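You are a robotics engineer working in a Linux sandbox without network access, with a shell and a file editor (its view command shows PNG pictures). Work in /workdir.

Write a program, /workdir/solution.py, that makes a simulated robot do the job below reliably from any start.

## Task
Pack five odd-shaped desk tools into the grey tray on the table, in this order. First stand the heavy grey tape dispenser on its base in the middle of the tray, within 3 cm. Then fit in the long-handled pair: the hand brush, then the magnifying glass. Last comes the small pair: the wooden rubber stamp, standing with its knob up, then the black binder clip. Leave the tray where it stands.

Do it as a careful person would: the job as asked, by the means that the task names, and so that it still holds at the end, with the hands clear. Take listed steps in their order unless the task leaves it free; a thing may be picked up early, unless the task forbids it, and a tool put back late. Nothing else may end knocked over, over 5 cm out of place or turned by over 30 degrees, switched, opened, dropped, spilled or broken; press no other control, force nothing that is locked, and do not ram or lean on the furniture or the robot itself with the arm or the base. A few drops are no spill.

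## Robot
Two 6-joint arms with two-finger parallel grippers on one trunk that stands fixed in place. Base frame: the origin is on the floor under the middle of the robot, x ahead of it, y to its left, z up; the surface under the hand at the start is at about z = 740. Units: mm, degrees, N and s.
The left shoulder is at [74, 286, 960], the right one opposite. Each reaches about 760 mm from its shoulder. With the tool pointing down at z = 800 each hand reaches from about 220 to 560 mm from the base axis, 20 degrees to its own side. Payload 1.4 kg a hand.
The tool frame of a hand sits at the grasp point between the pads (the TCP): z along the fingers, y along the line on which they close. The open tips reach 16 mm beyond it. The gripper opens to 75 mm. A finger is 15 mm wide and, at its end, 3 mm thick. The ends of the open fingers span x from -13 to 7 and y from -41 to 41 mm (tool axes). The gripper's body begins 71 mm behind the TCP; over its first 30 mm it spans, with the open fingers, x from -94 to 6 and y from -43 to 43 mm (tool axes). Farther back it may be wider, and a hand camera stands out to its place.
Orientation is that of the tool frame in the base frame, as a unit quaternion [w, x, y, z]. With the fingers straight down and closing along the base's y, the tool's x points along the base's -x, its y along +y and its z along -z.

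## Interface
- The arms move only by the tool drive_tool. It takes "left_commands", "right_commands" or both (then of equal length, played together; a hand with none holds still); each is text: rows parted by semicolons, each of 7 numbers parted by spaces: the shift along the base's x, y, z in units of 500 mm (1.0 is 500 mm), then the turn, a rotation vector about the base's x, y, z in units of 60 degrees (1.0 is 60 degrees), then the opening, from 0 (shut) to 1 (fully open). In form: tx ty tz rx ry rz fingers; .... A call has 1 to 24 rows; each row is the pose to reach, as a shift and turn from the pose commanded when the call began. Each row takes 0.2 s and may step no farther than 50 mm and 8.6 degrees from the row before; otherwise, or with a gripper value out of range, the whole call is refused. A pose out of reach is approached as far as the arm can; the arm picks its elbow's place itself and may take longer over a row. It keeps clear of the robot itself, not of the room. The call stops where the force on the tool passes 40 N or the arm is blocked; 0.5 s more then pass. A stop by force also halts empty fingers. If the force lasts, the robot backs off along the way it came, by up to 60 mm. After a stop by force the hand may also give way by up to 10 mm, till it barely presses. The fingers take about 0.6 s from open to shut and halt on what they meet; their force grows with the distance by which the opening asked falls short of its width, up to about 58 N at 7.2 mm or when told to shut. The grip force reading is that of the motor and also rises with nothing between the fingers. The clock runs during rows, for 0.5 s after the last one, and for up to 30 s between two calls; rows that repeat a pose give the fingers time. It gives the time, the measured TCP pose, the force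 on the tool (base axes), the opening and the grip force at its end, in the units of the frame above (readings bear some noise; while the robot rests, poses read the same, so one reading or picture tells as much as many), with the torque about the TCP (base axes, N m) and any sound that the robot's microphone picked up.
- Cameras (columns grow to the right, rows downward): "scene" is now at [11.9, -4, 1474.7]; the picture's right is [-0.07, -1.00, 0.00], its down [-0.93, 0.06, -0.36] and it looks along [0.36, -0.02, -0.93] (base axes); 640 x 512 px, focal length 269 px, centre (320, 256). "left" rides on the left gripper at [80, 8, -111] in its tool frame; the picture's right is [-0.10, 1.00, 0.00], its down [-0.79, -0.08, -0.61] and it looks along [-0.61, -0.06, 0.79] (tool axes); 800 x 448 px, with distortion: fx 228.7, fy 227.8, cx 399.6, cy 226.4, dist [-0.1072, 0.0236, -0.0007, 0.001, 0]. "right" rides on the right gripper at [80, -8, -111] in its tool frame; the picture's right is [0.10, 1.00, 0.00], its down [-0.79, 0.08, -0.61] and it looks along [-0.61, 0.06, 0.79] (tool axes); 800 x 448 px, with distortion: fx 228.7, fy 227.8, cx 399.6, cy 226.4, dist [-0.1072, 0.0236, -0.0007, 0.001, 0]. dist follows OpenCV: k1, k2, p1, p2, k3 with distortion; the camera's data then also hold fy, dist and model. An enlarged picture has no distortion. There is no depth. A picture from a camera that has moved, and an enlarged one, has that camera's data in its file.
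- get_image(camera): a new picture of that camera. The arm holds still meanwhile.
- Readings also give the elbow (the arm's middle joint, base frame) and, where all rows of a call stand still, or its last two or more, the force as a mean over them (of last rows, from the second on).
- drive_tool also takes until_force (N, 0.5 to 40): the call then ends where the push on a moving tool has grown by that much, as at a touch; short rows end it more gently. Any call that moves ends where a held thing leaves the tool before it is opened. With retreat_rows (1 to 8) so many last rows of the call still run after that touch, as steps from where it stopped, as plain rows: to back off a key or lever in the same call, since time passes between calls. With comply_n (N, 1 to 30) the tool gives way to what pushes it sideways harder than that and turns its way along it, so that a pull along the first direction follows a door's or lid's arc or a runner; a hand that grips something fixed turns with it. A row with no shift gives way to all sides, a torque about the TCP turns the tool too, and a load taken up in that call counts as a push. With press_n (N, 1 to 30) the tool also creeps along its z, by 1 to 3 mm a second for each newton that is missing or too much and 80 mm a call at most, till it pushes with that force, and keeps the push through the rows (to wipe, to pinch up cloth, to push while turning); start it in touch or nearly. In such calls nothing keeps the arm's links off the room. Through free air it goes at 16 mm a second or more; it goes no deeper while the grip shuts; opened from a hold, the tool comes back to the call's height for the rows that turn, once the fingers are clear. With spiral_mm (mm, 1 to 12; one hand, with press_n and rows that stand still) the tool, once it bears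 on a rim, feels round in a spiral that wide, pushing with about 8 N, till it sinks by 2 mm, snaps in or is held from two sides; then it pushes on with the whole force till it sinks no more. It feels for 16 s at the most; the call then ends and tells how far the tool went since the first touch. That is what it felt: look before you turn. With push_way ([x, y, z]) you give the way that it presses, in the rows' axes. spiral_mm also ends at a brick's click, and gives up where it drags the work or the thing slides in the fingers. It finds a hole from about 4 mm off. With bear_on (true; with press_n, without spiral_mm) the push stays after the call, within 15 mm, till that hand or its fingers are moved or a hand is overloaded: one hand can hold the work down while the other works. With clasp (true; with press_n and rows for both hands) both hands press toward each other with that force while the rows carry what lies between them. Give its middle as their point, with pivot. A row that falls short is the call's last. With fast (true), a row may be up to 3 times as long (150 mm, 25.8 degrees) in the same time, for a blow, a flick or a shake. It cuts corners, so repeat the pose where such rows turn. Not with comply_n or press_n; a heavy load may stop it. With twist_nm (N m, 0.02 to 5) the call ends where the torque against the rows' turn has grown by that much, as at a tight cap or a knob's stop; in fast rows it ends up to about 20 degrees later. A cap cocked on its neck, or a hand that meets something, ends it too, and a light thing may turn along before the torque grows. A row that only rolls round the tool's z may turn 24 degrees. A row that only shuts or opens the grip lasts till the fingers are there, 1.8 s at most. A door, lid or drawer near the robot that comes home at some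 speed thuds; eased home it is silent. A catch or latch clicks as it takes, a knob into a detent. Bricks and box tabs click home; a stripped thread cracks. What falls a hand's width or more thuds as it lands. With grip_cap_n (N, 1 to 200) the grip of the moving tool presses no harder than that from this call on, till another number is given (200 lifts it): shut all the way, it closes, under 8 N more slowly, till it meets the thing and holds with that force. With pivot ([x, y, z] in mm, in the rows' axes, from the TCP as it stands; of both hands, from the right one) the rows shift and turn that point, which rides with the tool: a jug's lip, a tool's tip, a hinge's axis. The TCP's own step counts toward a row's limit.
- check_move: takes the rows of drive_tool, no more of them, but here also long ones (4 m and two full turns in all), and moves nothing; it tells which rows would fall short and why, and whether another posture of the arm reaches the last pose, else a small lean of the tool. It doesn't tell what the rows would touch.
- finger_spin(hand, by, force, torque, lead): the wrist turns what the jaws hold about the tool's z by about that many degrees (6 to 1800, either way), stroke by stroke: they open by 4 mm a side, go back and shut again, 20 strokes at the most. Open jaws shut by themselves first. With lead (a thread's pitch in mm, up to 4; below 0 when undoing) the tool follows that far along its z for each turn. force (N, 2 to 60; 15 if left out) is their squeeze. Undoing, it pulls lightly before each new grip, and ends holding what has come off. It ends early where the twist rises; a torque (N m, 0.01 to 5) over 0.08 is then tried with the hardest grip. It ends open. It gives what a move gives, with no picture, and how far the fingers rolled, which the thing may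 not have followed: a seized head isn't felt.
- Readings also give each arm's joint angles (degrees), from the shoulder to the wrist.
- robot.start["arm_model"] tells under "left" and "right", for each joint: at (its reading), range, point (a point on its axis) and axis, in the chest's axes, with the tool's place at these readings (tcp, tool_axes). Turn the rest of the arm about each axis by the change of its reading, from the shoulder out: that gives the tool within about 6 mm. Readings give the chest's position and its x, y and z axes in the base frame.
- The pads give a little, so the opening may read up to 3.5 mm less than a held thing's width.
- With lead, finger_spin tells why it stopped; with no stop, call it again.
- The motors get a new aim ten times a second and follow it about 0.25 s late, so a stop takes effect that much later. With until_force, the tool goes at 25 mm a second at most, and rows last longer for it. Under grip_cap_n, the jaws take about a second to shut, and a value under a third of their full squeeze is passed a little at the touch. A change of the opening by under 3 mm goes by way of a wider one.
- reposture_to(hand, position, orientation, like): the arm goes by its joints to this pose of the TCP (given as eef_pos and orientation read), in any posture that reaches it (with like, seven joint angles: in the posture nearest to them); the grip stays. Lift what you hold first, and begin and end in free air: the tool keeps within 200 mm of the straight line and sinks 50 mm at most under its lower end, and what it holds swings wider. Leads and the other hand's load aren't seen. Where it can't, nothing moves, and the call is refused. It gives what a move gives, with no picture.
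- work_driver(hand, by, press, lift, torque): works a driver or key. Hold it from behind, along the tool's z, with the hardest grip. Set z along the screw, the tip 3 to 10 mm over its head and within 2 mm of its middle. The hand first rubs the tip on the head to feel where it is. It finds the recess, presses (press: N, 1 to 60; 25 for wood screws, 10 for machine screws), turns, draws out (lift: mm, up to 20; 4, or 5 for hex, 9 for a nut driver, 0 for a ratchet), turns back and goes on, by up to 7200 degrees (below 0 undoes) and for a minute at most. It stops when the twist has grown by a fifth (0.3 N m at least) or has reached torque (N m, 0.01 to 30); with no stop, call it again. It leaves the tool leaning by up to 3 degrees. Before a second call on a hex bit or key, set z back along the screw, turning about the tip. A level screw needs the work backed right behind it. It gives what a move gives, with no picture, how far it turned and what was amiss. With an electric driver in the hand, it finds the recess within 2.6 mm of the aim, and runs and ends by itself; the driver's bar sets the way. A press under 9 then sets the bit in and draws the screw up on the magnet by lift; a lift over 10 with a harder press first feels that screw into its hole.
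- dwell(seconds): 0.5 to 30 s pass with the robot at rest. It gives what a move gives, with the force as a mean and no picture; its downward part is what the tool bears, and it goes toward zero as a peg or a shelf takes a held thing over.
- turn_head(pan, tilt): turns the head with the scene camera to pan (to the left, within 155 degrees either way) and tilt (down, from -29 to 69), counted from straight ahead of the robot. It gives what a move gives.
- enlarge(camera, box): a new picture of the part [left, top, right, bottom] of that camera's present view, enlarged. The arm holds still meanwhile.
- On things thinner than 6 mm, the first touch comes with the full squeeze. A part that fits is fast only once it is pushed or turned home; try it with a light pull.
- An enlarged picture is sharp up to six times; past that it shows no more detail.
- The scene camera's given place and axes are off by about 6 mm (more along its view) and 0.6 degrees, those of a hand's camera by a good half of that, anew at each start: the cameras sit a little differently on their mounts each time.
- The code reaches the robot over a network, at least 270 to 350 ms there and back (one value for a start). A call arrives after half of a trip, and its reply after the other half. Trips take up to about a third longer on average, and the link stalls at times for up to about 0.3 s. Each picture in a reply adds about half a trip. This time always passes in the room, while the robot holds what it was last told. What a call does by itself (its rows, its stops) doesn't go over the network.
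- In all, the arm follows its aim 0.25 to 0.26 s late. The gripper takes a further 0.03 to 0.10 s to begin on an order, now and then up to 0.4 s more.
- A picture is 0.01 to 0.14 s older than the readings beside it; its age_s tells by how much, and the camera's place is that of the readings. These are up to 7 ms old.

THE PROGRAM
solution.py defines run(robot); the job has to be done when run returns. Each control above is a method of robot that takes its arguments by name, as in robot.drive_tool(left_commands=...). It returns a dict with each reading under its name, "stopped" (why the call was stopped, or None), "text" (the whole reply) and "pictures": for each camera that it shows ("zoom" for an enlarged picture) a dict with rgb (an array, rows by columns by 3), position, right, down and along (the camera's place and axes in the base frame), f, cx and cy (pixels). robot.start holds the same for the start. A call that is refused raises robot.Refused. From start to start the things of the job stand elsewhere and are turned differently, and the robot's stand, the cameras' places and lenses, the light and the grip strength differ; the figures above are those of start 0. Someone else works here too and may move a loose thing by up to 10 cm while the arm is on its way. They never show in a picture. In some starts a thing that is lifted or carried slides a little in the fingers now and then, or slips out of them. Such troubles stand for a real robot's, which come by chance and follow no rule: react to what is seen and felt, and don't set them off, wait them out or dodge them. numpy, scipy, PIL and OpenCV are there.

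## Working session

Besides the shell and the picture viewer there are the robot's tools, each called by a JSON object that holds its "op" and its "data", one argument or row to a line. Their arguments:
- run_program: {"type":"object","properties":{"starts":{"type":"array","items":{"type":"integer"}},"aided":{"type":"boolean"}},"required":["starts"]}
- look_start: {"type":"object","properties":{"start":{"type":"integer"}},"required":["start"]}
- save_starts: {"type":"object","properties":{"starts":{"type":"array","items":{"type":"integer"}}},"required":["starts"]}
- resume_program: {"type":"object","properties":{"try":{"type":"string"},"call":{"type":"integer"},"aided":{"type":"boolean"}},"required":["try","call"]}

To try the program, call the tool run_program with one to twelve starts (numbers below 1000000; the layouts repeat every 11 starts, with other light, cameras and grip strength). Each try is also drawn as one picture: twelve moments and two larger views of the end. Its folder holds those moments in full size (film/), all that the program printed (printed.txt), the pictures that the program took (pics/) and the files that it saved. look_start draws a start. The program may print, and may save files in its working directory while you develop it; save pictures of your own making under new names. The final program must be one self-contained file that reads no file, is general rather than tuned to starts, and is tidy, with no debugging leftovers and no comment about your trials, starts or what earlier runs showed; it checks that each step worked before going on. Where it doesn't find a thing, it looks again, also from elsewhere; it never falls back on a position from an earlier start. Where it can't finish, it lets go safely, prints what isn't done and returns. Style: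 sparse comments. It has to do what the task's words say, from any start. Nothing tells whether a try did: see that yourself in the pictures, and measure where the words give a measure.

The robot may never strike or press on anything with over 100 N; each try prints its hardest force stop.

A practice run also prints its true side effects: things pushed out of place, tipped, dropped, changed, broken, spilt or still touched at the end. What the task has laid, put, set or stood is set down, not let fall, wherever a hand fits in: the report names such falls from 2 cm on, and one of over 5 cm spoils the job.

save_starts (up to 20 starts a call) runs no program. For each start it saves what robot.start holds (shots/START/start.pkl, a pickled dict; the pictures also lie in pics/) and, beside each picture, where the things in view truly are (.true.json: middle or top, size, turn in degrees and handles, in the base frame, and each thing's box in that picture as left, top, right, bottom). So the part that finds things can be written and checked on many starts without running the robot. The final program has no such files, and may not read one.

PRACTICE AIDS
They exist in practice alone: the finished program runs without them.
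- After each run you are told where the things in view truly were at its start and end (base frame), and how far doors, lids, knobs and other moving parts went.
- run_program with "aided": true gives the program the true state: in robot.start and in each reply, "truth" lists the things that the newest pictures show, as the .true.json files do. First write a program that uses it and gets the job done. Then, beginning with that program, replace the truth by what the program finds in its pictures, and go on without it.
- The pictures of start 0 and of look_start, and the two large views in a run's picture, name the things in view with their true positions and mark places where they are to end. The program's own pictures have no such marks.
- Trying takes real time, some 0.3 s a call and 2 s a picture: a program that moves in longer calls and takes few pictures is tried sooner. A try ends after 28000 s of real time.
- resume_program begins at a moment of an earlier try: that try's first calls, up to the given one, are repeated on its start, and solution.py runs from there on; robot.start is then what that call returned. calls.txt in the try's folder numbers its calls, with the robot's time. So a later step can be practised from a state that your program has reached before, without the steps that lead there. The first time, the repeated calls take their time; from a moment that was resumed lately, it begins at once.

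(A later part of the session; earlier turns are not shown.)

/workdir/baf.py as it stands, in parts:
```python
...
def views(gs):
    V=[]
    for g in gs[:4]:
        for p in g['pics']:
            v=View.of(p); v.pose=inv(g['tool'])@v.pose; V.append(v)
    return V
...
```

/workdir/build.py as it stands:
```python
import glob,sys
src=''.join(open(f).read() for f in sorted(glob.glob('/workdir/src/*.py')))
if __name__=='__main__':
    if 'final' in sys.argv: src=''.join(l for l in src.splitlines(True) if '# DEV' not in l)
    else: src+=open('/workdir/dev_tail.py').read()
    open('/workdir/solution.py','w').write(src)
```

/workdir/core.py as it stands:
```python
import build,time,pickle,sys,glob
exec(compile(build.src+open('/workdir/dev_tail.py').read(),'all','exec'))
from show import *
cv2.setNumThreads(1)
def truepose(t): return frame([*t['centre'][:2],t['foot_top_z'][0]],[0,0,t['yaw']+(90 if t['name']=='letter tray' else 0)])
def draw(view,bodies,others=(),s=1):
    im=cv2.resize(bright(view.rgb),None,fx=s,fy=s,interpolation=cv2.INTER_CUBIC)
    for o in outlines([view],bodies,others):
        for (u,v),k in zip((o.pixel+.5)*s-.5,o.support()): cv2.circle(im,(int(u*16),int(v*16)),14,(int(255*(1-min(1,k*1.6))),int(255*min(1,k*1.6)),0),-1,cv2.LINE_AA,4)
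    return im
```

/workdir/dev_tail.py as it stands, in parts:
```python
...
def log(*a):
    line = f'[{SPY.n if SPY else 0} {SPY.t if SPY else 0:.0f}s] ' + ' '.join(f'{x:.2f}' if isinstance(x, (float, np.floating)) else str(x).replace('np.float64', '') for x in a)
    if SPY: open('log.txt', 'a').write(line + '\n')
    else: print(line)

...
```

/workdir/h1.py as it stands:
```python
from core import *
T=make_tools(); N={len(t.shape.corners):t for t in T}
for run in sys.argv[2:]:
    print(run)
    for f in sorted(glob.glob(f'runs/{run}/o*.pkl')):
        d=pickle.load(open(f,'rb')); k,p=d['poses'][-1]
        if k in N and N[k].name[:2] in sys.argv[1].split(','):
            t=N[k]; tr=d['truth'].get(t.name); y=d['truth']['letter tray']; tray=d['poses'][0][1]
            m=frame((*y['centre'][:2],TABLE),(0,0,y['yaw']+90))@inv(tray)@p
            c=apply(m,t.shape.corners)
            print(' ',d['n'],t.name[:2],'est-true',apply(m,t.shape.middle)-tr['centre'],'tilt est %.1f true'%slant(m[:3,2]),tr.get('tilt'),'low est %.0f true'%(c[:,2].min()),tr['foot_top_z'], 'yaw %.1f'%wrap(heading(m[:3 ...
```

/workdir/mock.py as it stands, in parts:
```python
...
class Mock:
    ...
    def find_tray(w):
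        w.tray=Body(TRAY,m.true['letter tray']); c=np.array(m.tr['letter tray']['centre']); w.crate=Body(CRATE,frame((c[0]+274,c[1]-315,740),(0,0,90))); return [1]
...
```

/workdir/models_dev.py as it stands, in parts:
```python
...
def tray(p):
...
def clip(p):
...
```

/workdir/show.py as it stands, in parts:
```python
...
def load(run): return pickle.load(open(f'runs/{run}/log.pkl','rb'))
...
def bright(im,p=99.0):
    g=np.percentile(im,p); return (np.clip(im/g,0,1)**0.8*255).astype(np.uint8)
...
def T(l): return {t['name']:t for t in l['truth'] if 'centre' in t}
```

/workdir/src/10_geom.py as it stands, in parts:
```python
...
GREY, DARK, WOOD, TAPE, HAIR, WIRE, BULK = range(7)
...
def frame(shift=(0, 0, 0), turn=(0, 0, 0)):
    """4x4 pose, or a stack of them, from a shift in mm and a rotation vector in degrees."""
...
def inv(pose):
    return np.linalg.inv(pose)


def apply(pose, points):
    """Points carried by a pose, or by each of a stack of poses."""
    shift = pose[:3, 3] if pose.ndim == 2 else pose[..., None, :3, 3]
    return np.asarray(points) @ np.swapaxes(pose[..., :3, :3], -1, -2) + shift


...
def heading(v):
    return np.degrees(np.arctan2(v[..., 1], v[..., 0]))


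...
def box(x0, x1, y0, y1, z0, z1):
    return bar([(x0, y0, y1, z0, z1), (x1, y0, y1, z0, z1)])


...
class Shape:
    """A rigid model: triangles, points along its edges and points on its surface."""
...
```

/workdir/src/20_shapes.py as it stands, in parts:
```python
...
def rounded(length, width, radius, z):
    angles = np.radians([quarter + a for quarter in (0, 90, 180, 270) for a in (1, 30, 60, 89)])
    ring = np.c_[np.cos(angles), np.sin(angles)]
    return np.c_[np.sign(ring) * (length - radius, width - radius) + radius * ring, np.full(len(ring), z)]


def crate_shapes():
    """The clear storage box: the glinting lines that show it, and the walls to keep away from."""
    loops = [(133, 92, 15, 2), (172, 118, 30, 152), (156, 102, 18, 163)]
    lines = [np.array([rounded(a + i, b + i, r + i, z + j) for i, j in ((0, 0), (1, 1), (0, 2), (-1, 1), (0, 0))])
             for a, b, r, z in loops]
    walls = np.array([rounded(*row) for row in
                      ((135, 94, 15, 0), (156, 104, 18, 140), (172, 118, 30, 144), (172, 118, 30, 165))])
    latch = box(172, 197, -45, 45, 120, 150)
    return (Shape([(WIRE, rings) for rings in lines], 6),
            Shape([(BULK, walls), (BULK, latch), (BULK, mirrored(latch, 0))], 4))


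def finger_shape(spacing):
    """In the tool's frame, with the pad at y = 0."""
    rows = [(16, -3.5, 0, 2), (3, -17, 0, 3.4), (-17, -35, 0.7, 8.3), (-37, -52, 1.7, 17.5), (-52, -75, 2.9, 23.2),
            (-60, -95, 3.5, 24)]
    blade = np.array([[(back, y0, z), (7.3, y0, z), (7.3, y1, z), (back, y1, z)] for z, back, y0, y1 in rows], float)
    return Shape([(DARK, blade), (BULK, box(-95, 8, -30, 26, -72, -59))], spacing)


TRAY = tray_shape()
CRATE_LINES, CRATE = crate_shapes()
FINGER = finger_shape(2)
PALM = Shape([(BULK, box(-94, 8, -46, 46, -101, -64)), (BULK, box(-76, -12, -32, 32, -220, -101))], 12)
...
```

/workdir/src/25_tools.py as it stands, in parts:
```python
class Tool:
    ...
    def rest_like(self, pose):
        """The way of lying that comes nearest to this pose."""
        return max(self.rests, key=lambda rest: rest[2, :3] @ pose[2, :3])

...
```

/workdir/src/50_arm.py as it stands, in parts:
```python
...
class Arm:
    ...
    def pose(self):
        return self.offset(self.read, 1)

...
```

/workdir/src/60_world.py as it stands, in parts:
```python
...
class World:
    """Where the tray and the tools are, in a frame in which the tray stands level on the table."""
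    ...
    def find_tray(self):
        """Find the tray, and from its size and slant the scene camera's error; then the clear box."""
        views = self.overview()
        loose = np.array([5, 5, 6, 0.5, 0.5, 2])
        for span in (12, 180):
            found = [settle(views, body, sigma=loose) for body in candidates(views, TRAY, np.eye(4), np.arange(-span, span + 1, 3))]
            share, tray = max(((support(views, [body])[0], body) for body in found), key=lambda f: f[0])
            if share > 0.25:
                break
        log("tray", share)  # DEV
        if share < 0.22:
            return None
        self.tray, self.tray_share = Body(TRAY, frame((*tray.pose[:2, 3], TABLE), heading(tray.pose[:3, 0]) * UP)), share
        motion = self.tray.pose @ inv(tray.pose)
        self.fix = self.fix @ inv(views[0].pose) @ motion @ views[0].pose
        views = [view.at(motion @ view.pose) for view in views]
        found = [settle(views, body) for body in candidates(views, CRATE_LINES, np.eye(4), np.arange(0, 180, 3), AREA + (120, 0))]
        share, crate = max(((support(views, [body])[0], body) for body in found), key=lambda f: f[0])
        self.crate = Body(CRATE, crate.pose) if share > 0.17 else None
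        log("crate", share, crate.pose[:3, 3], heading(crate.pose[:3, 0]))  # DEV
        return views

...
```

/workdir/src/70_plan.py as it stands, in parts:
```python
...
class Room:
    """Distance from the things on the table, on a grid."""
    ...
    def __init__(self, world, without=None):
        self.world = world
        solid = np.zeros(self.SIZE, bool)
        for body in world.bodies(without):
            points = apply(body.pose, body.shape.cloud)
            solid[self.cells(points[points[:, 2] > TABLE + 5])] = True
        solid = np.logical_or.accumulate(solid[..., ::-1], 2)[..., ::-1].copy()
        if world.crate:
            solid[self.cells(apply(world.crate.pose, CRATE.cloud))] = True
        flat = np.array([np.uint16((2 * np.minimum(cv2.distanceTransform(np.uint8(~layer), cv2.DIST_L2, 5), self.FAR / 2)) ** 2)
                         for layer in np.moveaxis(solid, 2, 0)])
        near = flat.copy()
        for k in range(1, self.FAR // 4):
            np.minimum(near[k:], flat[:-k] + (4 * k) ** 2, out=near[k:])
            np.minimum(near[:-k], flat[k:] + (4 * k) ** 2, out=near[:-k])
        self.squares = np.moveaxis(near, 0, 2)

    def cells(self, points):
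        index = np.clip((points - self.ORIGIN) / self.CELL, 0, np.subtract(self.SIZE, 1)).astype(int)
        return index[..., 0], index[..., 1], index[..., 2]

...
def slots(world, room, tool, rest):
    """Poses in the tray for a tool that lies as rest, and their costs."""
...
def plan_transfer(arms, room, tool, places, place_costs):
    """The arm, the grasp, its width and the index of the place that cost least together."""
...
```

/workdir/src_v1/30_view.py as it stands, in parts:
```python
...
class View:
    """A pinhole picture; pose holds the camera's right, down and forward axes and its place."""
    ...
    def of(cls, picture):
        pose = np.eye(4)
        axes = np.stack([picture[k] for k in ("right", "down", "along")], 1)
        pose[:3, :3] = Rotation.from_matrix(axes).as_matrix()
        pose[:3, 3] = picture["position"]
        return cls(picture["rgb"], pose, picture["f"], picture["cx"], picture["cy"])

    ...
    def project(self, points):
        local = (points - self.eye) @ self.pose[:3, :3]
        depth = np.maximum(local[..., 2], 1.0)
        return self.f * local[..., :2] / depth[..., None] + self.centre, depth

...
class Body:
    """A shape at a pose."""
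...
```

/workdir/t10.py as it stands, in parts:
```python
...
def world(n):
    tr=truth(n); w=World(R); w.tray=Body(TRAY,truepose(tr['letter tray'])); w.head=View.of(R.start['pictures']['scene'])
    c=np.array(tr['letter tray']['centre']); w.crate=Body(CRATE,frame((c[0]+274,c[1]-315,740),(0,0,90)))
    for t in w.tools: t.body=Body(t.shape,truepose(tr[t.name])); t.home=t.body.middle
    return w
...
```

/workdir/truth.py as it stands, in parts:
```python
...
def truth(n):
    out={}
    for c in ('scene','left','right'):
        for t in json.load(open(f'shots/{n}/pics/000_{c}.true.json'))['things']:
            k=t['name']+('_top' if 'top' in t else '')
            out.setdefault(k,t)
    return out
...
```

```bash
cd /workdir; grep -E " plan | at grasp | grip |STOPPED|trouble|SOUND| down | left " runs/014_start44/log.txt | grep -v " move " | grep -v observe | cut -c1-170; echo; grep -E " plan | at grasp | grip |STOPPED|trouble|SOUND|crate" runs/014_start49/log.txt | cut -c1-150 | head -24; python h1.py ta,ma,ru,bi 014_start45 014_start44 | cut -c1-110
```

```text
[12 6s] mount left [-1.   1.4 -0.5 -0.  -0.  -0. ] 0.62
[15 6s] plan tape dispenser right (c0.2 p[ 443.7 -399.1  762. ] yaw91 lean1 roll0 open75 tilt0) 
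[23 48s] at grasp [ 0.7 -0.5 -0. ] [ 0.2  0.1 -0. ]
[25 51s] grip 57.80 56.60
[42 75s] down 0.17 [ 0.  -1.2 -0.2]
[47 81s] left [  1.1 -17.7   4. ] yaw -89 tilt 0 | true [  1. -19.  40.] yaw -90 tilt 0
[51 87s] option left (c1.1 p[352.6 154.6 802.2] yaw1 lean0 roll-0 open47 tilt0) (c3.5 p[365.7  62.7 806. ] yaw1 lean0 roll0 open39 tilt0)
[51 87s] plan hand brush left (c1.1 p[352.6 154.6 802.2] yaw1 lean0 roll-0 open47 tilt0) 
[58 100s] at grasp [-0.3  0.5  0.1] [-0.1  0.2  0.1]
[60 103s] grip 21.80 21.34
[75 122s] down 6.24 [-2.9 -1.8 -6.5]
[80 127s] left [-2.6 85.9  4. ] yaw 0 tilt 0 | true [-1. 83. 43.] yaw 0 tilt 0
[84 134s] option left (c0.1 p[467.4 293.  758.7] yaw72 lean1 roll-0 open42 tilt0) (c3.3 p[306.4 -38.7 762.7] yaw-64 lean0 roll0 open42 tilt0)
[84 134s] plan magnifying glass left (c0.1 p[467.4 293.  758.7] yaw72 lean1 roll-0 open42 tilt0) 
[92 148s] at grasp [ 0.3 -0.3 -1.5] [ 0.2  0.1 -0.1]
[94 151s] grip 16.30 16.10
[95 153s] trouble the magnifying glass has slipped out
[96 154s] STOPPED stopped in row 1 (left hand): the held thing left the tool; the commanded pose is now the measured one
[102 160s] option left (c0.1 p[450.3 228.  758.7] yaw-109 lean0 roll-0 open42 tilt0) (c3.0 p[311.3 -52.5 762.7] yaw-114 lean0 roll0 open42 tilt0)
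[102 160s] plan magnifying glass left (c0.1 p[450.3 228.  758.7] yaw-109 lean0 roll-0 open42 tilt0) 
[111 181s] at grasp [-0.2 -0.7  0.6] [-0.1  0.1 -0. ]
[113 184s] grip 16.30 16.10
[114 186s] STOPPED stopped in row 8 (left hand): the held thing left the tool; the commanded pose is now the measured one
[114 186s] trouble the magnifying glass has slipped out
[121 195s] option left (c1.0 p[442.4 214.4 758.2] yaw-108 lean10 roll-0 open44 tilt0) (c3.9 p[305.3 -65.6 762.2] yaw-114 lean10 roll0 open44 tilt0)
[121 195s] plan magnifying glass left (c1.0 p[442.4 214.4 758.2] yaw-108 lean10 roll-0 open44 tilt0) 
[129 215s] at grasp [-0.4  0.5 -0.5] [-0.1  0.1  0.3]
[131 218s] grip 18.80 18.06
[147 240s] down -1.69 [-3.7  2.2  2.2]
[152 246s] left [-106.6  -29.2    4.6] yaw 65 tilt 0 | true [-107.  -30.   13.] yaw 65 tilt 0
[156 252s] plan rubber stamp right (c0.2 p[ 346.5 -390.9  802.7] yaw-3 lean10 roll-0 open57 tilt0) 
[164 265s] at grasp [0.6 0.5 0.7] [ 0.2 -0.2 -0.2]
[166 268s] grip 29.20 30.60
[180 289s] down -1.65 [ 0.1 -0.8  1.7]
[185 294s] left [ 85.6 -71.    4. ] yaw 150 tilt 0 | true [ 85. -72.  43.] yaw -36 tilt 0
[189 300s] option left (c17.7 p[ 343.5 -201.1  760.3] yaw13 lean41 roll-6 open42 tilt-8) (c23.6 p[353.8 -87.  764.8] yaw10 lean41 roll-6 open52 tilt0)
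[189 300s] plan binder clip right (c5.8 p[ 346.4 -201.6  758.5] yaw19 lean20 roll0 open44 tilt0) 
[198 315s] at grasp [ 2.1  0.3 -1.3] [0.  0.7 0. ]
[200 318s] grip 30.90 31.60
[213 337s] down 17.59 [-10.5  -4.1 -15. ]
[213 337s] trouble the binder clip doesn't get all the way down
[234 364s] down -2.72 [ 1.1 -0.5  2.6]
[239 370s] left [-67.2 -85.1   4. ] yaw -149 tilt 0 | true [-68. -85.  12.] yaw -149 tilt 0

[6 6s] crate 0.26 [ 620.9 -292.5  739.7] 89.29
[18 6s] trouble there is no way to take the tape dispenser and fit it in
[20 6s] plan tape dispenser right (c18.2 p[ 461.3 -382.3  784.3] yaw-90 lean40 roll-0 open69 tilt15) table
[34 63s] at grasp [-0.4  0.3  0. ] [-0.1 -0.2  0.1]
[36 66s] grip 57.80 56.60
[62 100s] plan tape dispenser right (c4.9 p[ 448.5 -366.3  761.8] yaw-103 lean0 roll-0 open75 tilt8) 
[73 122s] trouble the fingers don't get down round the tape dispenser
[78 130s] plan tape dispenser right (c3.9 p[ 451.  -354.3  762.3] yaw-103 lean10 roll-1 open69 tilt8) 
[90 148s] trouble the fingers don't get down round the tape dispenser
[95 156s] plan tape dispenser right (c6.9 p[ 451.3 -355.4  761.6] yaw-103 lean10 roll-1 open69 tilt8) 
[104 170s] trouble the fingers don't get down round the tape dispenser
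[109 178s] plan tape dispenser right (c7.1 p[ 449.  -366.9  779.9] yaw-103 lean1 roll-1 open75 tilt8) 
[117 192s] at grasp [ 0.9  0.2 -0. ] [ 0.2 -0.2  0.1]
[119 195s] grip 57.80 56.60
[150 239s] plan hand brush left (c2.6 p[290.8 185.6 801.8] yaw-0 lean0 roll-0 open39 tilt0) 
[158 252s] at grasp [ 0.8  0.6 -0.6] [ 0.  -0.3 -0.1]
[160 256s] grip 21.70 21.34
[181 283s] plan magnifying glass left (c0.0 p[352.1 436.2 758.2] yaw3 lean1 roll-0 open42 tilt0) 
[189 296s] at grasp [-1.7 -0.2 -0.7] [-0.2 -0.2  0. ]
[191 299s] grip 16.30 16.10
[216 333s] plan rubber stamp right (c0.2 p[ 302.  -325.5  802.3] yaw-34 lean10 roll-0 open57 tilt0) 
[225 347s] at grasp [-1.2  0.6  0.4] [ 0.2 -0.3  0.2]
[227 350s] grip 29.60 30.58
[256 389s] plan binder clip right (c1.4 p[ 374.2 -226.9  758.5] yaw78 lean20 roll0 open58 tilt0) 
014_start45
  59 ta est-true [ 0.8 -0.2 -0.2] tilt est 2.2 true 2 low est 841 true [842.0, 919.0] yaw 0.1
  65 ta est-true [ 0.9  0.  -1.2] tilt est 0.7 true 1 low est 769 true [770.0, 844.0] yaw 0.3
  187 ma est-true [-0.6 -0.9 -3. ] tilt est 0.2 true 1 low est 836 true [838.0, 859.0] yaw -0.7
  194 ma est-true [-1.8  0.2 -3.7] tilt est 2.7 true 1 low est 772 true [774.0, 796.0] yaw -0.7
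  266 ru est-true [-0.5  3.2 -0.1] tilt est 1.6 true 1 low est 844 true [844.0, 923.0] yaw 179.9
  270 ru est-true [-3.   1.  -1.8] tilt est 1.4 true 1 low est 769 true [771.0, 850.0] yaw -179.3
014_start44
  30 ta est-true [ 0.3 -0.5  0.9] tilt est 6.1 true 3 low est 801 true [805.0, 884.0] yaw -0.2
  35 ta est-true [ 0.7 -1.2 -0.4] tilt est 4.5 true 7 low est 764 true [761.0, 851.0] yaw 0.1
  135 ma est-true [ 0.4 -0.1 -2.6] tilt est 2.5 true 1 low est 838 true [840.0, 860.0] yaw -0.4
  140 ma est-true [ 0.9  2.2 -2.5] tilt est 1.8 true 3 low est 773 true [771.0, 798.0] yaw 0.3
  170 ru est-true [-1.1 -2.6 -1.4] tilt est 1.1 true 1 low est 839 true [841.0, 919.0] yaw 180.0
  174 ru est-true [ 1.  -0.  -1.7] tilt est 2.3 true 2 low est 772 true [773.0, 853.0] yaw -174.9
  204 bi est-true [-0.2 -0.  -1.3] tilt est 1.7 true 0 low est 839 true [840.0, 857.0] yaw -0.1
  209 bi est-true [ 0.3  0.8 -1.8] tilt est 0.2 true 1 low est 769 true [770.0, 788.0] yaw -0.9
  218 bi est-true [ 1.3  0.5 -3.2] tilt est 1.8 true 1 low est 843 true [845.0, 863.0] yaw -0.9
  221 bi est-true [-0.3  2.5 -4.9] tilt est 3.3 true 2 low est 844 true [846.0, 865.0] yaw -0.4
  226 bi est-true [-1.1  1.6 -5.8] tilt est 1.3 true 5 low est 772 true [774.0, 795.0] yaw -1.1
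```

```bash
cd /workdir; export OMP_NUM_THREADS=1 OPENBLAS_NUM_THREADS=1; sed -n '/^\[256 389/,$p' runs/014_start49/log.txt | grep -v -E " move | route | option | unmoved | tray " | cut -c1-170 | head -24; python h1.py ta 014_start49 014_start46 014_start48 014_start54| cut -c1-110; for s in 44 45 46 48 49 54; do grep crate runs/014_start$s/log.txt; done
```

```text
[256 389s] plan binder clip right (c1.4 p[ 374.2 -226.9  758.5] yaw78 lean20 roll0 open58 tilt0) 
[258 395s] observe right [ 2.8  3.4 -4.7  1.4 -0.5  1.1] 0.30 ta:0.22/522 ha:0.30/386 ma:0.28/208 ru:0.20/167 bi:0.39/196
[260 398s] observe right [-1.2  1.  -2.1  0.8  0.1 -0.3] 0.30 ta:0.24/259 ma:0.25/56 ru:0.22/52 bi:0.44/168
[264 403s] at grasp [-0.5 -0.9 -2.2] [ 0.2 -0.   0.1]
[266 406s] grip 31.20 31.60
[270 413s] held 1 [ 1.8  0.2  0.3 -0.3 -3.8 -0.4] 0.25
[270 413s] held 3 [-10.3  -1.3  -9.6   5.5  22.   -4.2] 0.45
[270 413s] observe right [ 0.  -1.3  6.2 -1.6 -0.9 -0.7] 0.40 ta:0.46/924 ha:0.34/642 ma:0.41/409 ru:0.41/198
[291 440s] find hand brush 0.70 [-0.5 87.8  4.1] yaw -1 tilt 0 | true [-1. 88. 43.] yaw 0 tilt 0
[294 440s] find binder clip 0.63 [237.1  36.1  15.8] yaw 37 tilt 90 | true [110.  25.  12.] yaw -14 tilt 0
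[294 440s] trouble there is no way to take the binder clip and fit it in
[296 440s] trouble there is no way to take the binder clip and fit it in
[298 440s] trouble there is no way to take the binder clip and fit it in
[308 440s] find binder clip 0.64 [241.2  36.4  15.7] yaw 101 tilt 90 | true [110.  25.  12.] yaw -14 tilt 0
[308 440s] trouble there is no way to take the binder clip and fit it in
[310 440s] trouble there is no way to take the binder clip and fit it in
[312 440s] trouble there is no way to take the binder clip and fit it in
[314 440s] end; real 516.92 cpu 95.71
014_start49
  41 ta est-true [-2.6 -1.2  2.3] tilt est 2.7 true 1 low est 844 true [844.0, 918.0] yaw 0.6
  126 ta est-true [ 3.9 -0.5 -3. ] tilt est 1.0 true 1 low est 836 true [839.0, 913.0] yaw 0.3
  134 ta est-true [ 0.9 -0.5 -1.5] tilt est 6.2 true 5 low est 763 true [766.0, 852.0] yaw -0.3
014_start46
  31 ta est-true [ 2.1 -2.3  4.6] tilt est 8.3 true 2 low est 836 true [840.0, 915.0] yaw 1.0
  36 ta est-true [-0.4 -1.8  1.7] tilt est 2.6 true 8 low est 767 true [759.0, 851.0] yaw 0.2
014_start48
  37 ta est-true [-1.2 -2.5  3.2] tilt est 7.8 true 1 low est 834 true [840.0, 914.0] yaw -0.1
  45 ta est-true [ 0.7 -1.4 -0.6] tilt est 6.7 true 9 low est 759 true [756.0, 851.0] yaw 0.2
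014_start54
  34 ta est-true [-0.6 -0.7 -0.2] tilt est 3.5 true 3 low est 837 true [838.0, 919.0] yaw 0.1
  39 ta est-true [-0.   0.7 -0.3] tilt est 1.1 true 1 low est 841 true [841.0, 915.0] yaw 0.4
  46 ta est-true [ 1.   0.2 -1.5] tilt est 0.3 true 0 low est 769 true [770.0, 844.0] yaw -0.5
[6 6s] crate 0.34 [ 688.9 -333.6  739.6] 89.28
[6 6s] crate 0.28 [ 723.3 -338.3  739.7] 88.84
[6 6s] crate 0.31 [ 641.9 -299.7  739.3] 90.85
[6 8s] crate 0.35 [ 690.3 -299.3  739.3] 90.30
[6 6s] crate 0.26 [ 620.9 -292.5  739.7] 89.29
[6 6s] crate 0.32 [ 727.1 -337.4  739.8] 90.20
```

```bash
cd /workdir; python - <<'E'
import cv2,glob,numpy as np
print(sorted(glob.glob('runs/014_start49/film/*')))
print(len(glob.glob('runs/014_start49/pics/*.png')), sorted(glob.glob('runs/014_start49/pics/*.png'))[:6], sorted(glob.glob('runs/014_start49/pics/*.png'))[-12:])
E
grep -n "" runs/014_start49/calls.txt | sed -n 64,76p | cut -c1-150; sed -n '/^\[62 100/,/^\[74 /p' runs/014_start49/log.txt | grep " move " | cut -c1-150 | head -10
```

```text
['runs/014_start49/film/00_0s.png', 'runs/014_start49/film/01_24s.png', 'runs/014_start49/film/02_49s.png', 'runs/014_start49/film/03_72s.png', 'runs/014_start49/film/04_93s.png', 'runs/014_start49/film/05_123s.png', 'runs/014_start49/film/06_165s.png', 'runs/014_start49/film/07_208s.png', 'runs/014_start49/film/08_258s.png', 'runs/014_start49/film/09_324s.png', 'runs/014_start49/film/10_402s.png', 'runs/014_start49/film/11_472s.png']
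95 ['runs/014_start49/pics/000_left.png', 'runs/014_start49/pics/000_right.png', 'runs/014_start49/pics/000_scene.png', 'runs/014_start49/pics/005_scene.png', 'runs/014_start49/pics/006_zoom.png', 'runs/014_start49/pics/007_zoom.png'] ['runs/014_start49/pics/345_zoom.png', 'runs/014_start49/pics/346_zoom.png', 'runs/014_start49/pics/347_zoom.png', 'runs/014_start49/pics/348_zoom.png', 'runs/014_start49/pics/349_zoom.png', 'runs/014_start49/pics/350_zoom.png', 'runs/014_start49/pics/351_zoom.png', 'runs/014_start49/pics/352_zoom.png', 'runs/014_start49/pics/353_zoom.png', 'runs/014_start49/pics/354_zoom.png', 'runs/014_start49/pics/355_zoom.png', 'runs/014_start49/pics/356_zoom.png']
64:64 110.7 s enlarge
65:65 112.3 s drive_tool
66:66 113.4 s drive_tool
67:67 113.8 s enlarge
68:68 115.6 s drive_tool
69:69 116.6 s drive_tool
70:70 118.4 s drive_tool
71:71 119.7 s drive_tool
72:72 120.7 s drive_tool
73:73 121.9 s drive_tool
74:74 123.3 s drive_tool
75:75 125.5 s drive_tool
76:76 129.6 s drive_tool
[63 110s] move r [ 434.9 -363.1  860.9] left [3.2 0.2 1.4] [ 0.1 -0.3  0.1] sag [ 0.2  0.3 -0.6  0.7 -0.   0.1]
[65 112s] move r [ 441.1 -363.   838.7] left [-2.4 -2.8  0.6] [-0.2 -0.5 -0.3] sag [-0.1 -0.  -0.2  0.  -0.  -0. ]
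[66 113s] move r [ 441.1 -363.   838.7] left [ 1.1 -0.9  0.8] [-0.1 -0.  -0.2] sag [-0.1  0.  -0.5  0.2  0.1  0.1]
[68 116s] move r [ 439.5 -363.4  838.8] left [-3.6 -0.1 -0.4] [ 0.1 -0.   0.2] sag [-0.   0.  -0.3  0.1  0.  -0. ]
[69 117s] move r [ 439.5 -363.4  838.8] left [-1.4  0.9  0.3] [ 0.1  0.1 -0.1] sag [ 0.  -0.3  0.1  0.1  0.   0.2]
[70 118s] move r [ 445.9 -364.9  791.6] left [-0.9 -1.9 -1.6] [-0.1 -0.1  0. ] sag [-0.2 -0.2  0.4 -0.4  0.1 -0.2]
[71 120s] move r [ 448.3 -365.5  773.8] left [1.5 1.3 0.7] [ 0.5 -0.1  0.1] sag [-0.2 -0.  -0.1 -0.1 -0.4 -0.2]
[72 121s] move r [ 448.3 -365.5  773.8] left [-0.8 -0.5  0.3] [-0.5  0.1  0. ] sag [-0.1 -0.3  0.3 -0.3  0.1 -0.1]
[73 122s] move r [ 450.  -365.8  761.9] left [-6.3  3.1 -6.7] [ 0.6  1.4 -0. ] sag [ 0.1  0.5  0.7 -0.   0.1  0.1]
[75 126s] move r [ 444.8 -368.2  855.2] left [-0.5  0.4 -0.1] [-0.  -0.1  0.1] sag [ 0.1 -0.2  0.2 -0.5 -0.1  0. ]
```

```bash
cd /workdir; export OMP_NUM_THREADS=1 OPENBLAS_NUM_THREADS=1; cat runs/014_start49/pics/007_zoom.json | head -c 700; echo; cat > c1.py <<'E'
from core import *
import json
def loadview(f):
    d=json.load(open(f[:-4]+'.json')); d['rgb']=cv2.imread(f)[...,::-1].copy(); return View.of(d)
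class Rep:
    start=None
    def __init__(s,run): s.fs=sorted(glob.glob(f'runs/{run}/pics/*_zoom.png')); s.k=0; s.run=run
    def turn_head(s,**k): pass
    def pic(s,f):
        d=json.load(open(f[:-4]+'.json')); d['rgb']=cv2.imread(f)[...,::-1].copy(); return d
    def get_image(s,camera): return {'pictures':{'scene':s.pic(sorted(glob.glob(f'runs/{s.run}/pics/*_scene.png'))[1])}}
    def enlarge(s,**k): s.k+=1; return {'pictures':{'zoom':s.pic(s.fs[s.k-1])}}
CR={0:(684,-348),1:(734,-348),2:(634,-298),4:(684,-298),5:(634,-298),10:(734,-348)}
if __name__=='__main__':
    out=[]; data=[]
    for n in (44,45,46,48,49,54):
        w=World(Rep(f'014_start{n}')); w.turn_head(0,60); views=w.find_tray()
        from truth import truth
        tt=truepose(truth(n%11)['letter tray']); m=w.tray.pose@inv(tt); print(n,'tray err',(w.tray.pose-tt)[:3,3],heading(m[:3,0]))
        b=Body(CRATE_LINES,m@frame((*CR[n%11],740),(0,0,90))); data.append((views[1].rgb,views[1].pose,views[1].f,views[1].centre,b.pose))
        if n in(46,49):
            for bb in ([],[b]):
                im=draw(views[1],bb,s=3) if bb else cv2.resize(bright(views[1].rgb),None,fx=3,fy=3,interpolation=cv2.INTER_CUBIC); u,v=(views[1].project(b.middle)[0]*3).astype(int); out.append(im[max(v-300,0):max(v-300,0)+560,u-380:u+380])
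    pickle.dump(data,open('crate.pkl','wb'))
    cv2.imwrite('v/a.png',np.vstack([np.hstack(out[:2]),np.hstack(out[2:])])[...,::-1])
E
python c1.py
```

```text
{"position": [23.6, 0.0, 1484.6], "right": [0.0001, -1.0, 0.0], "down": [-0.8652, -0.0001, -0.5014], "along": [0.5014, 0.0001, -0.8652], "f": 779.3, "cx": 1.2, "cy": 270.5, "age_s": 0.027}
[0 0s] tray 0.38
[0 0s] crate 0.34 [ 688.9 -333.6  739.6] 89.28
44 tray err [7.6 9.3 0. ] 0.6083581428548859
[0 0s] tray 0.33
[0 0s] crate 0.28 [ 723.3 -338.3  739.7] 88.84
45 tray err [-6.9  7.5  0. ] -0.20707527577157103
[0 0s] tray 0.36
[0 0s] crate 0.31 [ 641.9 -299.7  739.3] 90.85
46 tray err [ 6.7 -4.8  0. ] -0.1389445011336266
[0 0s] tray 0.40
[0 0s] crate 0.35 [ 690.3 -299.3  739.3] 90.30
48 tray err [ 9.2 -5.5  0. ] -0.04111112658479977
[0 0s] tray 0.35
[0 0s] crate 0.26 [ 620.9 -292.5  739.7] 89.29
49 tray err [-7.5  6.8  0. ] 0.10161122723976662
[0 0s] tray 0.44
[0 0s] crate 0.32 [ 727.1 -337.4  739.8] 90.20
54 tray err [-5.8  7.6  0. ] -0.05488009692733998
```

View /workdir/v/a.png

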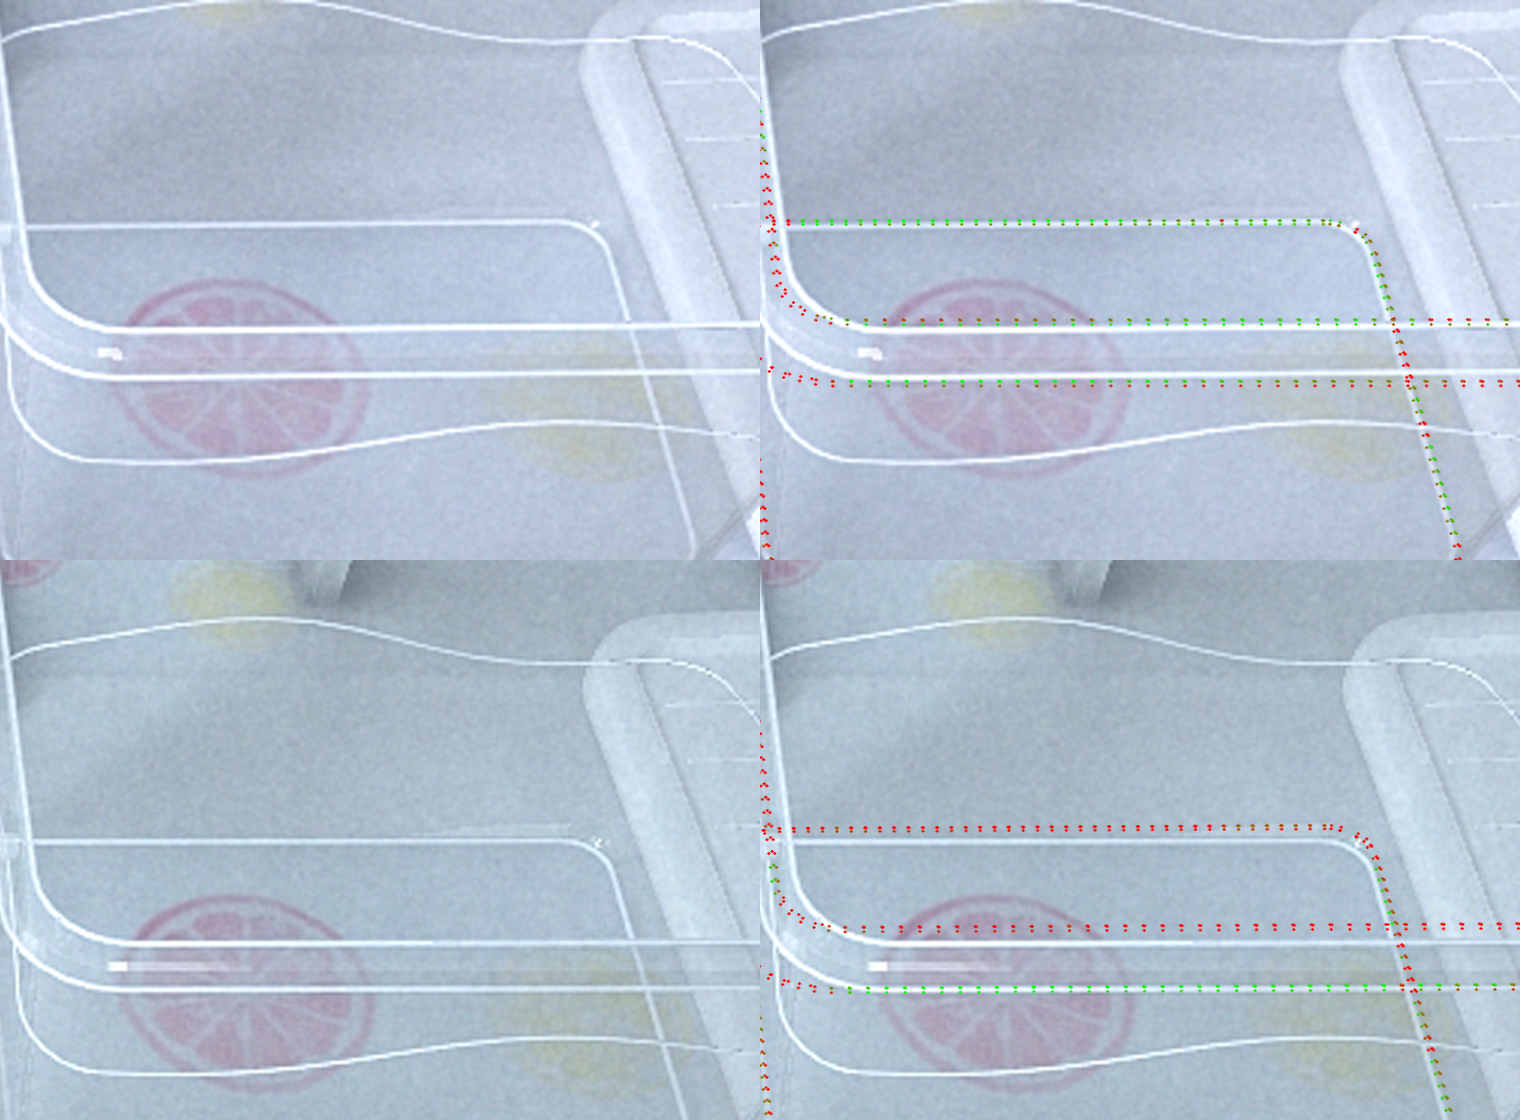

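```bash
cd /workdir; export OMP_NUM_THREADS=1 OPENBLAS_NUM_THREADS=1; cat > c2.py <<'E'
from core import *
from scipy.optimize import minimize
from scipy.ndimage import map_coordinates
D=pickle.load(open('crate.pkl','rb')); V=[]
for rgb,pose,f,c,bp in D:
    v=View(rgb,pose,f,*(c+.5)); g=np.log(rgb.astype(np.float32).mean(2)+10); V.append((v,bp,[np.clip(cv2.GaussianBlur(g,(0,0),s)-cv2.GaussianBlur(g,(0,0),s*2.5),0,.06/s**.7) for s in (2.5,1.5,.8)]))
def loop(a,b,r,z):
    p=rounded(a,b,r,z); p=np.vstack([p,p[:1]]); d=np.r_[0,np.cumsum(np.linalg.norm(np.diff(p,axis=0),axis=1))]; t=np.linspace(0,d[-1],200); return np.stack([np.interp(t,d,p[:,i]) for i in range(3)],1)
x=np.r_[133,92,15,2,169,115,30,152,153,103,18,163,np.zeros(18)].astype(float)
def cost(x,k):
    P=np.vstack([loop(*r) for r in x[:12].reshape(3,4)]); s=0
    for (v,bp,G),d in zip(V,x[12:].reshape(6,3)):
        px=v.project(apply(bp@frame((d[0],d[1],0),(0,0,d[2]/4)),P))[0]; s-=map_coordinates(G[k],px.T[::-1],order=1).mean()/G[k].max()
    return s+.0008*(x[12:]**2).sum()
for k in range(3):
    x=minimize(cost,x,args=(k,),method='L-BFGS-B',options=dict(eps=.2)).x; print(cost(x,k),x[:12],x[12:])
E
python c2.py
python - <<'E'
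s=open('src/20_shapes.py').read()
a=s.index('def crate_shapes'); b=s.index('def finger_shape')
s=s[:a]+'''def crate_shape():
    """The glinting lines that show the clear storage box."""
    loops = [(133, 92, 15, 2), (172, 118, 30, 152), (156, 102, 18, 163)]
    return Shape([(WIRE, np.array([rounded(a + i, b + i, r + i, z + j) for i, j in ((0, 0), (1, 1), (0, 2), (-1, 1), (0, 0))]))
                  for a, b, r, z in loops], 6)


'''+s[b:]
s=s.replace("CRATE_LINES, CRATE = crate_shapes()\n","CRATE = crate_shape()\nCRATE_BULK = [(0, 136, 95), (112, 153, 103), (116, 198, 104), (136, 198, 106), (140, 198, 119), (168, 174, 119)]  # z, x, y\n")
open('src/20_shapes.py','w').write(s)
s=open('src/60_world.py').read()
s=s.replace("CRATE_LINES","CRATE").replace("self.crate = Body(CRATE, crate.pose) if","self.crate = crate if")
open('src/60_world.py','w').write(s)
s=open('src/70_plan.py').read()
s=s.replace("""            solid[self.cells(apply(world.crate.pose, CRATE.cloud))] = True
""","""            middles = self.ORIGIN + self.CELL * (np.moveaxis(np.indices((*self.SIZE[:2], 1)), 0, -1) + 0.5)
            x, y, _ = np.moveaxis(np.abs(apply(inv(world.crate.pose), middles)), -1, 0)
            levels, (z, length, width) = np.arange(self.SIZE[2]) * self.CELL[2], np.transpose(CRATE_BULK)
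            solid |= (x < np.interp(levels, z, length, right=0)) & (y < np.interp(levels, z, width))
""")
open('src/70_plan.py','w').write(s)
E
cat > t11.py <<'E'
from t10 import *
G=log.__globals__; said=[]; G['log']=lambda *a: said.append(a)
def cost(w,t,S,room):
    said.clear(); plan=plan_transfer(arms,room,t,*S)
    if not plan: t.body=None; return 99
    arm,grasp,width,k=plan; o=[a for a in said if a[1]==arm.side][0]; t.body=Body(t.shape,S[0][k]); return float(o[3].split()[0][2:])-grasp.cost
for x,y,yaw in eval(sys.argv[1]):
  for lying in (0,1,2):
    row=[]
    for n in (1,4,5):
        w=world(n); t=w.tools[0]; room=Room(w,t); cs=[cost(w,t,(w.tray.pose@frame([(x,y,4)]*2,[(0,0,yaw),(0,0,yaw+180)]),np.zeros(2)),room)]
        b=w.tools[1]; b.body=Body(b.shape,frame((0,(0,90,20)[lying],0))@b.body.pose@b.rests[lying])
        for t in w.tools[1:2 if lying else 5]:
            room=Room(w,t); cs.append(cost(w,t,slots(w,room,t,t.rest_like(t.body.pose)),room))
        row.append(np.array(cs))
    print((x,y,yaw),lying,*row,flush=True)
E
(timeout 500 python t11.py "[(3,-17,90),(16,0,0),(14,-10,0)]" > /tmp/a.txt 2>&1 &  timeout 500 python t11.py "[(12,-12,45),(12,-12,-45),(12,-12,-25)]" > /tmp/b.txt 2>&1; wait); cat /tmp/a.txt /tmp/b.txt
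```

```text
-2.9089999179614514 [132.2  92.3  16.2  -3.2 160.  111.3  31.5 145.8 151.2 100.6  20.4 157.3] [-2.7  0.3 -0.4 -1.9  0.1 -1.6 -0.7 -3.3  0.7 -1.5 -0.2 -0.3 -2.1  0.7 -0.2 -1.9 -0.9 -1.3]
-2.87757258305744 [133.   90.7  16.5  -3.8 160.2 112.1  31.8 145.7 151.5 100.9  20.8 156.3] [-3.  -0.8 -0.3 -1.9 -1.  -1.2 -1.4 -4.5  1.6 -1.6 -1.4  0.  -2.1 -0.3 -0.3 -2.1 -1.6 -0.9]
-2.487782033709887 [133.3  90.5  16.6  -4.2 160.5 111.8  31.9 145.2 152.2 101.6  20.9 156. ] [-3.2 -1.1 -0.3 -1.9 -1.4 -1.1 -1.8 -4.8  1.8 -1.8 -1.4 -0.  -2.  -0.3 -0.3 -2.1 -2.1 -1. ]
(3, -17, 90) 0 [0.7 3.3 1.9 1.5 5.3] [1.  3.1 2.1 0.6 1.3] [0.6 3.  1.6 0.6 2.4]
(3, -17, 90) 1 [ 0.7 99. ] [ 1. 99.] [ 0.6 99. ]
(3, -17, 90) 2 [ 0.7 99. ] [ 1. 99.] [ 0.6 99. ]
(16, 0, 0) 0 [0.8 0.9 4.7 1.  6.1] [0.7 1.1 3.4 0.9 2.5] [0.7 0.6 4.5 0.8 2. ]
(16, 0, 0) 1 [ 0.8 10.1] [ 0.7 10.1] [0.7 8.4]
(16, 0, 0) 2 [ 0.8 11.6] [ 0.7 11.4] [ 0.7 11.4]
(14, -10, 0) 0 [0.7 0.7 4.4 1.6 9.4] [0.7 0.7 4.9 1.5 2.8] [0.6 0.4 4.1 1.  2.6]
(14, -10, 0) 1 [0.7 4.9] [0.7 4.8] [0.6 4.8]
(14, -10, 0) 2 [0.7 6.9] [0.7 7. ] [0.6 7. ]
(12, -12, 45) 0 [1.  3.5 3.5 0.9 3.5] [0.9 3.2 2.5 1.4 4.1] [1.  3.2 3.5 0.5 0.8]
(12, -12, 45) 1 [ 1.  19.6] [ 0.9 21.1] [ 1.  19.6]
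(12, -12, 45) 2 [ 1.  20.3] [ 0.9 17.3] [ 1.  17.1]
(12, -12, -45) 0 [ 0.3  3.8  1.7  2.3 10.7] [0.3 2.  2.1 0.6 3.5] [0.3 1.9 0.9 1.4 2.4]
(12, -12, -45) 1 [ 0.3 99. ] [ 0.3 99. ] [ 0.3 99. ]
(12, -12, -45) 2 [ 0.3 11.4] [ 0.3 12.5] [ 0.3 12.5]
(12, -12, -25) 0 [0.6 1.7 3.  1.9 9.4] [0.6 0.8 2.2 1.4 3.5] [0.3 1.3 2.9 1.3 2.7]
(12, -12, -25) 1 [ 0.6 13.6] [ 0.6 13.5] [ 0.3 13.5]
(12, -12, -25) 2 [0.6 6.5] [0.6 6.6] [0.3 6.6]
```

```bash
cd /workdir; export OMP_NUM_THREADS=1 OPENBLAS_NUM_THREADS=1; python - <<'E'
s=open('src/20_shapes.py').read()
s=s.replace("[(133, 92, 15, 2), (172, 118, 30, 152), (156, 102, 18, 163)]","[(133, 91, 16, -2), (160, 112, 32, 147), (151, 101, 21, 158)]")
s=s.replace("(140, 198, 119), (168, 174, 119)","(140, 198, 117), (168, 168, 117)")
open('src/20_shapes.py','w').write(s)
s=open('t11.py').read()
s=s.replace("w.tools[1:2 if lying else 5]","w.tools[1:3 if lying else 5]").replace("for n in (1,4,5)","for n in (1,4,5,10)").replace("    return 99","    return 99")
s=s.replace("    said.clear(); plan","    if not len(S[0]): return 99\n    said.clear(); plan")
open('t11.py','w').write(s)
E
(timeout 560 python t11.py "[(12,-13,-12),(10,-15,-20),(14,-11,-35)]" > /tmp/a.txt 2>&1 &  timeout 560 python t11.py "[(-12,-13,20),(-12,-13,0),(0,-17,-20)]" > /tmp/b.txt 2>&1; wait); cat /tmp/a.txt /tmp/b.txt; python c1.py | grep -v "\] tray"
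```

```text
(12, -13, -12) 0 [ 0.6  0.8  3.2  1.3 11. ] [0.6 0.6 3.7 1.2 3.8] [0.4 0.5 2.8 1.  3. ] [1.2 0.7 3.4 1.  5.9]
(12, -13, -12) 1 [0.6 5.  2.1] [0.6 4.9 2.7] [0.4 4.9 2. ] [1.2 5.  2.5]
(12, -13, -12) 2 [0.6 6.  3.5] [0.6 6.1 3.7] [0.4 6.1 3.5] [1.2 6.  3.8]
(10, -15, -20) 0 [0.6 1.2 2.6 1.6 9.3] [0.6 0.6 2.5 1.3 3.5] [0.3 0.9 2.5 1.3 2.3] [1.  1.1 3.  1.1 4.6]
(10, -15, -20) 1 [ 0.6 10.2  2. ] [ 0.6 10.1  2.1] [ 0.3 10.1  2. ] [ 1.  10.2  2.5]
(10, -15, -20) 2 [0.6 5.7 2.6] [0.6 5.7 2.5] [0.3 6.4 2.5] [1.  5.7 3. ]
(14, -11, -35) 0 [0.6 2.9 2.  1.7 9.6] [0.4 1.2 1.8 1.6 3.4] [0.2 1.2 1.4 1.2 2.2] [1.3 2.  2.  1.2 5.6]
(14, -11, -35) 1 [ 0.6 99.   1.4] [ 0.4 99.   0.9] [ 0.2 99.   0.9] [ 1.3 99.   1.6]
(14, -11, -35) 2 [ 0.6 10.1  2.1] [ 0.4 10.1  1.8] [ 0.2 10.1  1.6] [ 1.3 10.1  2.2]
(-12, -13, 20) 0 [ 0.7  0.9 11.3  1.2  9.3] [0.7 0.7 6.  0.4 6.9] [0.6 0.6 2.7 0.3 3.5] [ 0.9  0.9 11.7  1.3  2. ]
(-12, -13, 20) 1 [0.7 4.7 9.7] [0.7 4.8 6. ] [0.6 4.8 2.7] [0.9 4.7 9.1]
(-12, -13, 20) 2 [ 0.7 13.2 11.5] [ 0.7 13.3  6. ] [ 0.6 13.3  2.7] [ 0.9 13.2 11.9]
(-12, -13, 0) 0 [0.6 0.6 9.7 0.9 5. ] [0.6 0.6 7.9 1.5 1.8] [0.4 0.3 4.8 0.3 5.5] [ 0.8  0.6 10.1  1.   2.3]
(-12, -13, 0) 1 [0.6 3.8 9.7] [0.6 3.6 7.9] [0.4 3.7 4.8] [ 0.8  3.8 10.1]
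(-12, -13, 0) 2 [0.6 6.  9.7] [0.6 6.1 7.9] [0.4 6.1 4.8] [ 0.8  6.  10.1]
(0, -17, -20) 0 [0.5 0.9 3.9 1.6 5.3] [0.7 0.5 3.7 0.8 3. ] [0.3 0.6 3.9 1.1 3.3] [0.8 0.8 4.3 1.3 2.8]
(0, -17, -20) 1 [0.5 6.3 4.4] [0.7 6.2 3.8] [0.3 6.2 4.3] [0.8 6.3 4.8]
(0, -17, -20) 2 [0.5 4.7 5.2] [0.7 4.7 3.7] [0.3 4.7 5.3] [0.8 4.7 5.6]
[0 0s] crate 0.42 [ 691.3 -337.8  740.2] 89.84
44 tray err [7.6 9.3 0. ] 0.6083581428548859Traceback (most recent call last):
  File "/workdir/c1.py", line 20, in <module>
    b=Body(CRATE_LINES,m@frame((*CR[n%11],740),(0,0,90))); data.append((views[1].rgb,views[1].pose,views[1].f,views[1].centre,b.pose))
           ^^^^^^^^^^^
NameError: name 'CRATE_LINES' is not defined
```

```bash
cd /workdir; export OMP_NUM_THREADS=1 OPENBLAS_NUM_THREADS=1; python h1.py bi 014_start49 | cut -c1-120; ls runs/014_start49/pics | grep zoom.png | sed -n '60,75p' | tr '\n' ' '; python - <<'E'
import cv2,glob,numpy as np
a=cv2.imread('runs/014_start49/o270.jpg'); b=cv2.imread('runs/014_start44/o204.jpg')
c=lambda im:cv2.resize(im[110:330,270:530],None,fx=2.5,fy=2.5,interpolation=cv2.INTER_CUBIC)
cv2.imwrite('v/a.png',np.hstack([c(a),c(b)]))
E
```

```text
014_start49
  270 bi est-true [2.6 2.2 2.3] tilt est 21.1 true 1 low est 837 true [840.0, 858.0] yaw 3.1
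291_zoom.png 294_zoom.png 295_zoom.png 297_zoom.png 299_zoom.png 310_zoom.png 330_zoom.png 331_zoom.png 332_zoom.png 333_zoom.png 335_zoom.png 336_zoom.png 337_zoom.png 338_zoom.png 339_zoom.png 340_zoom.png 
```

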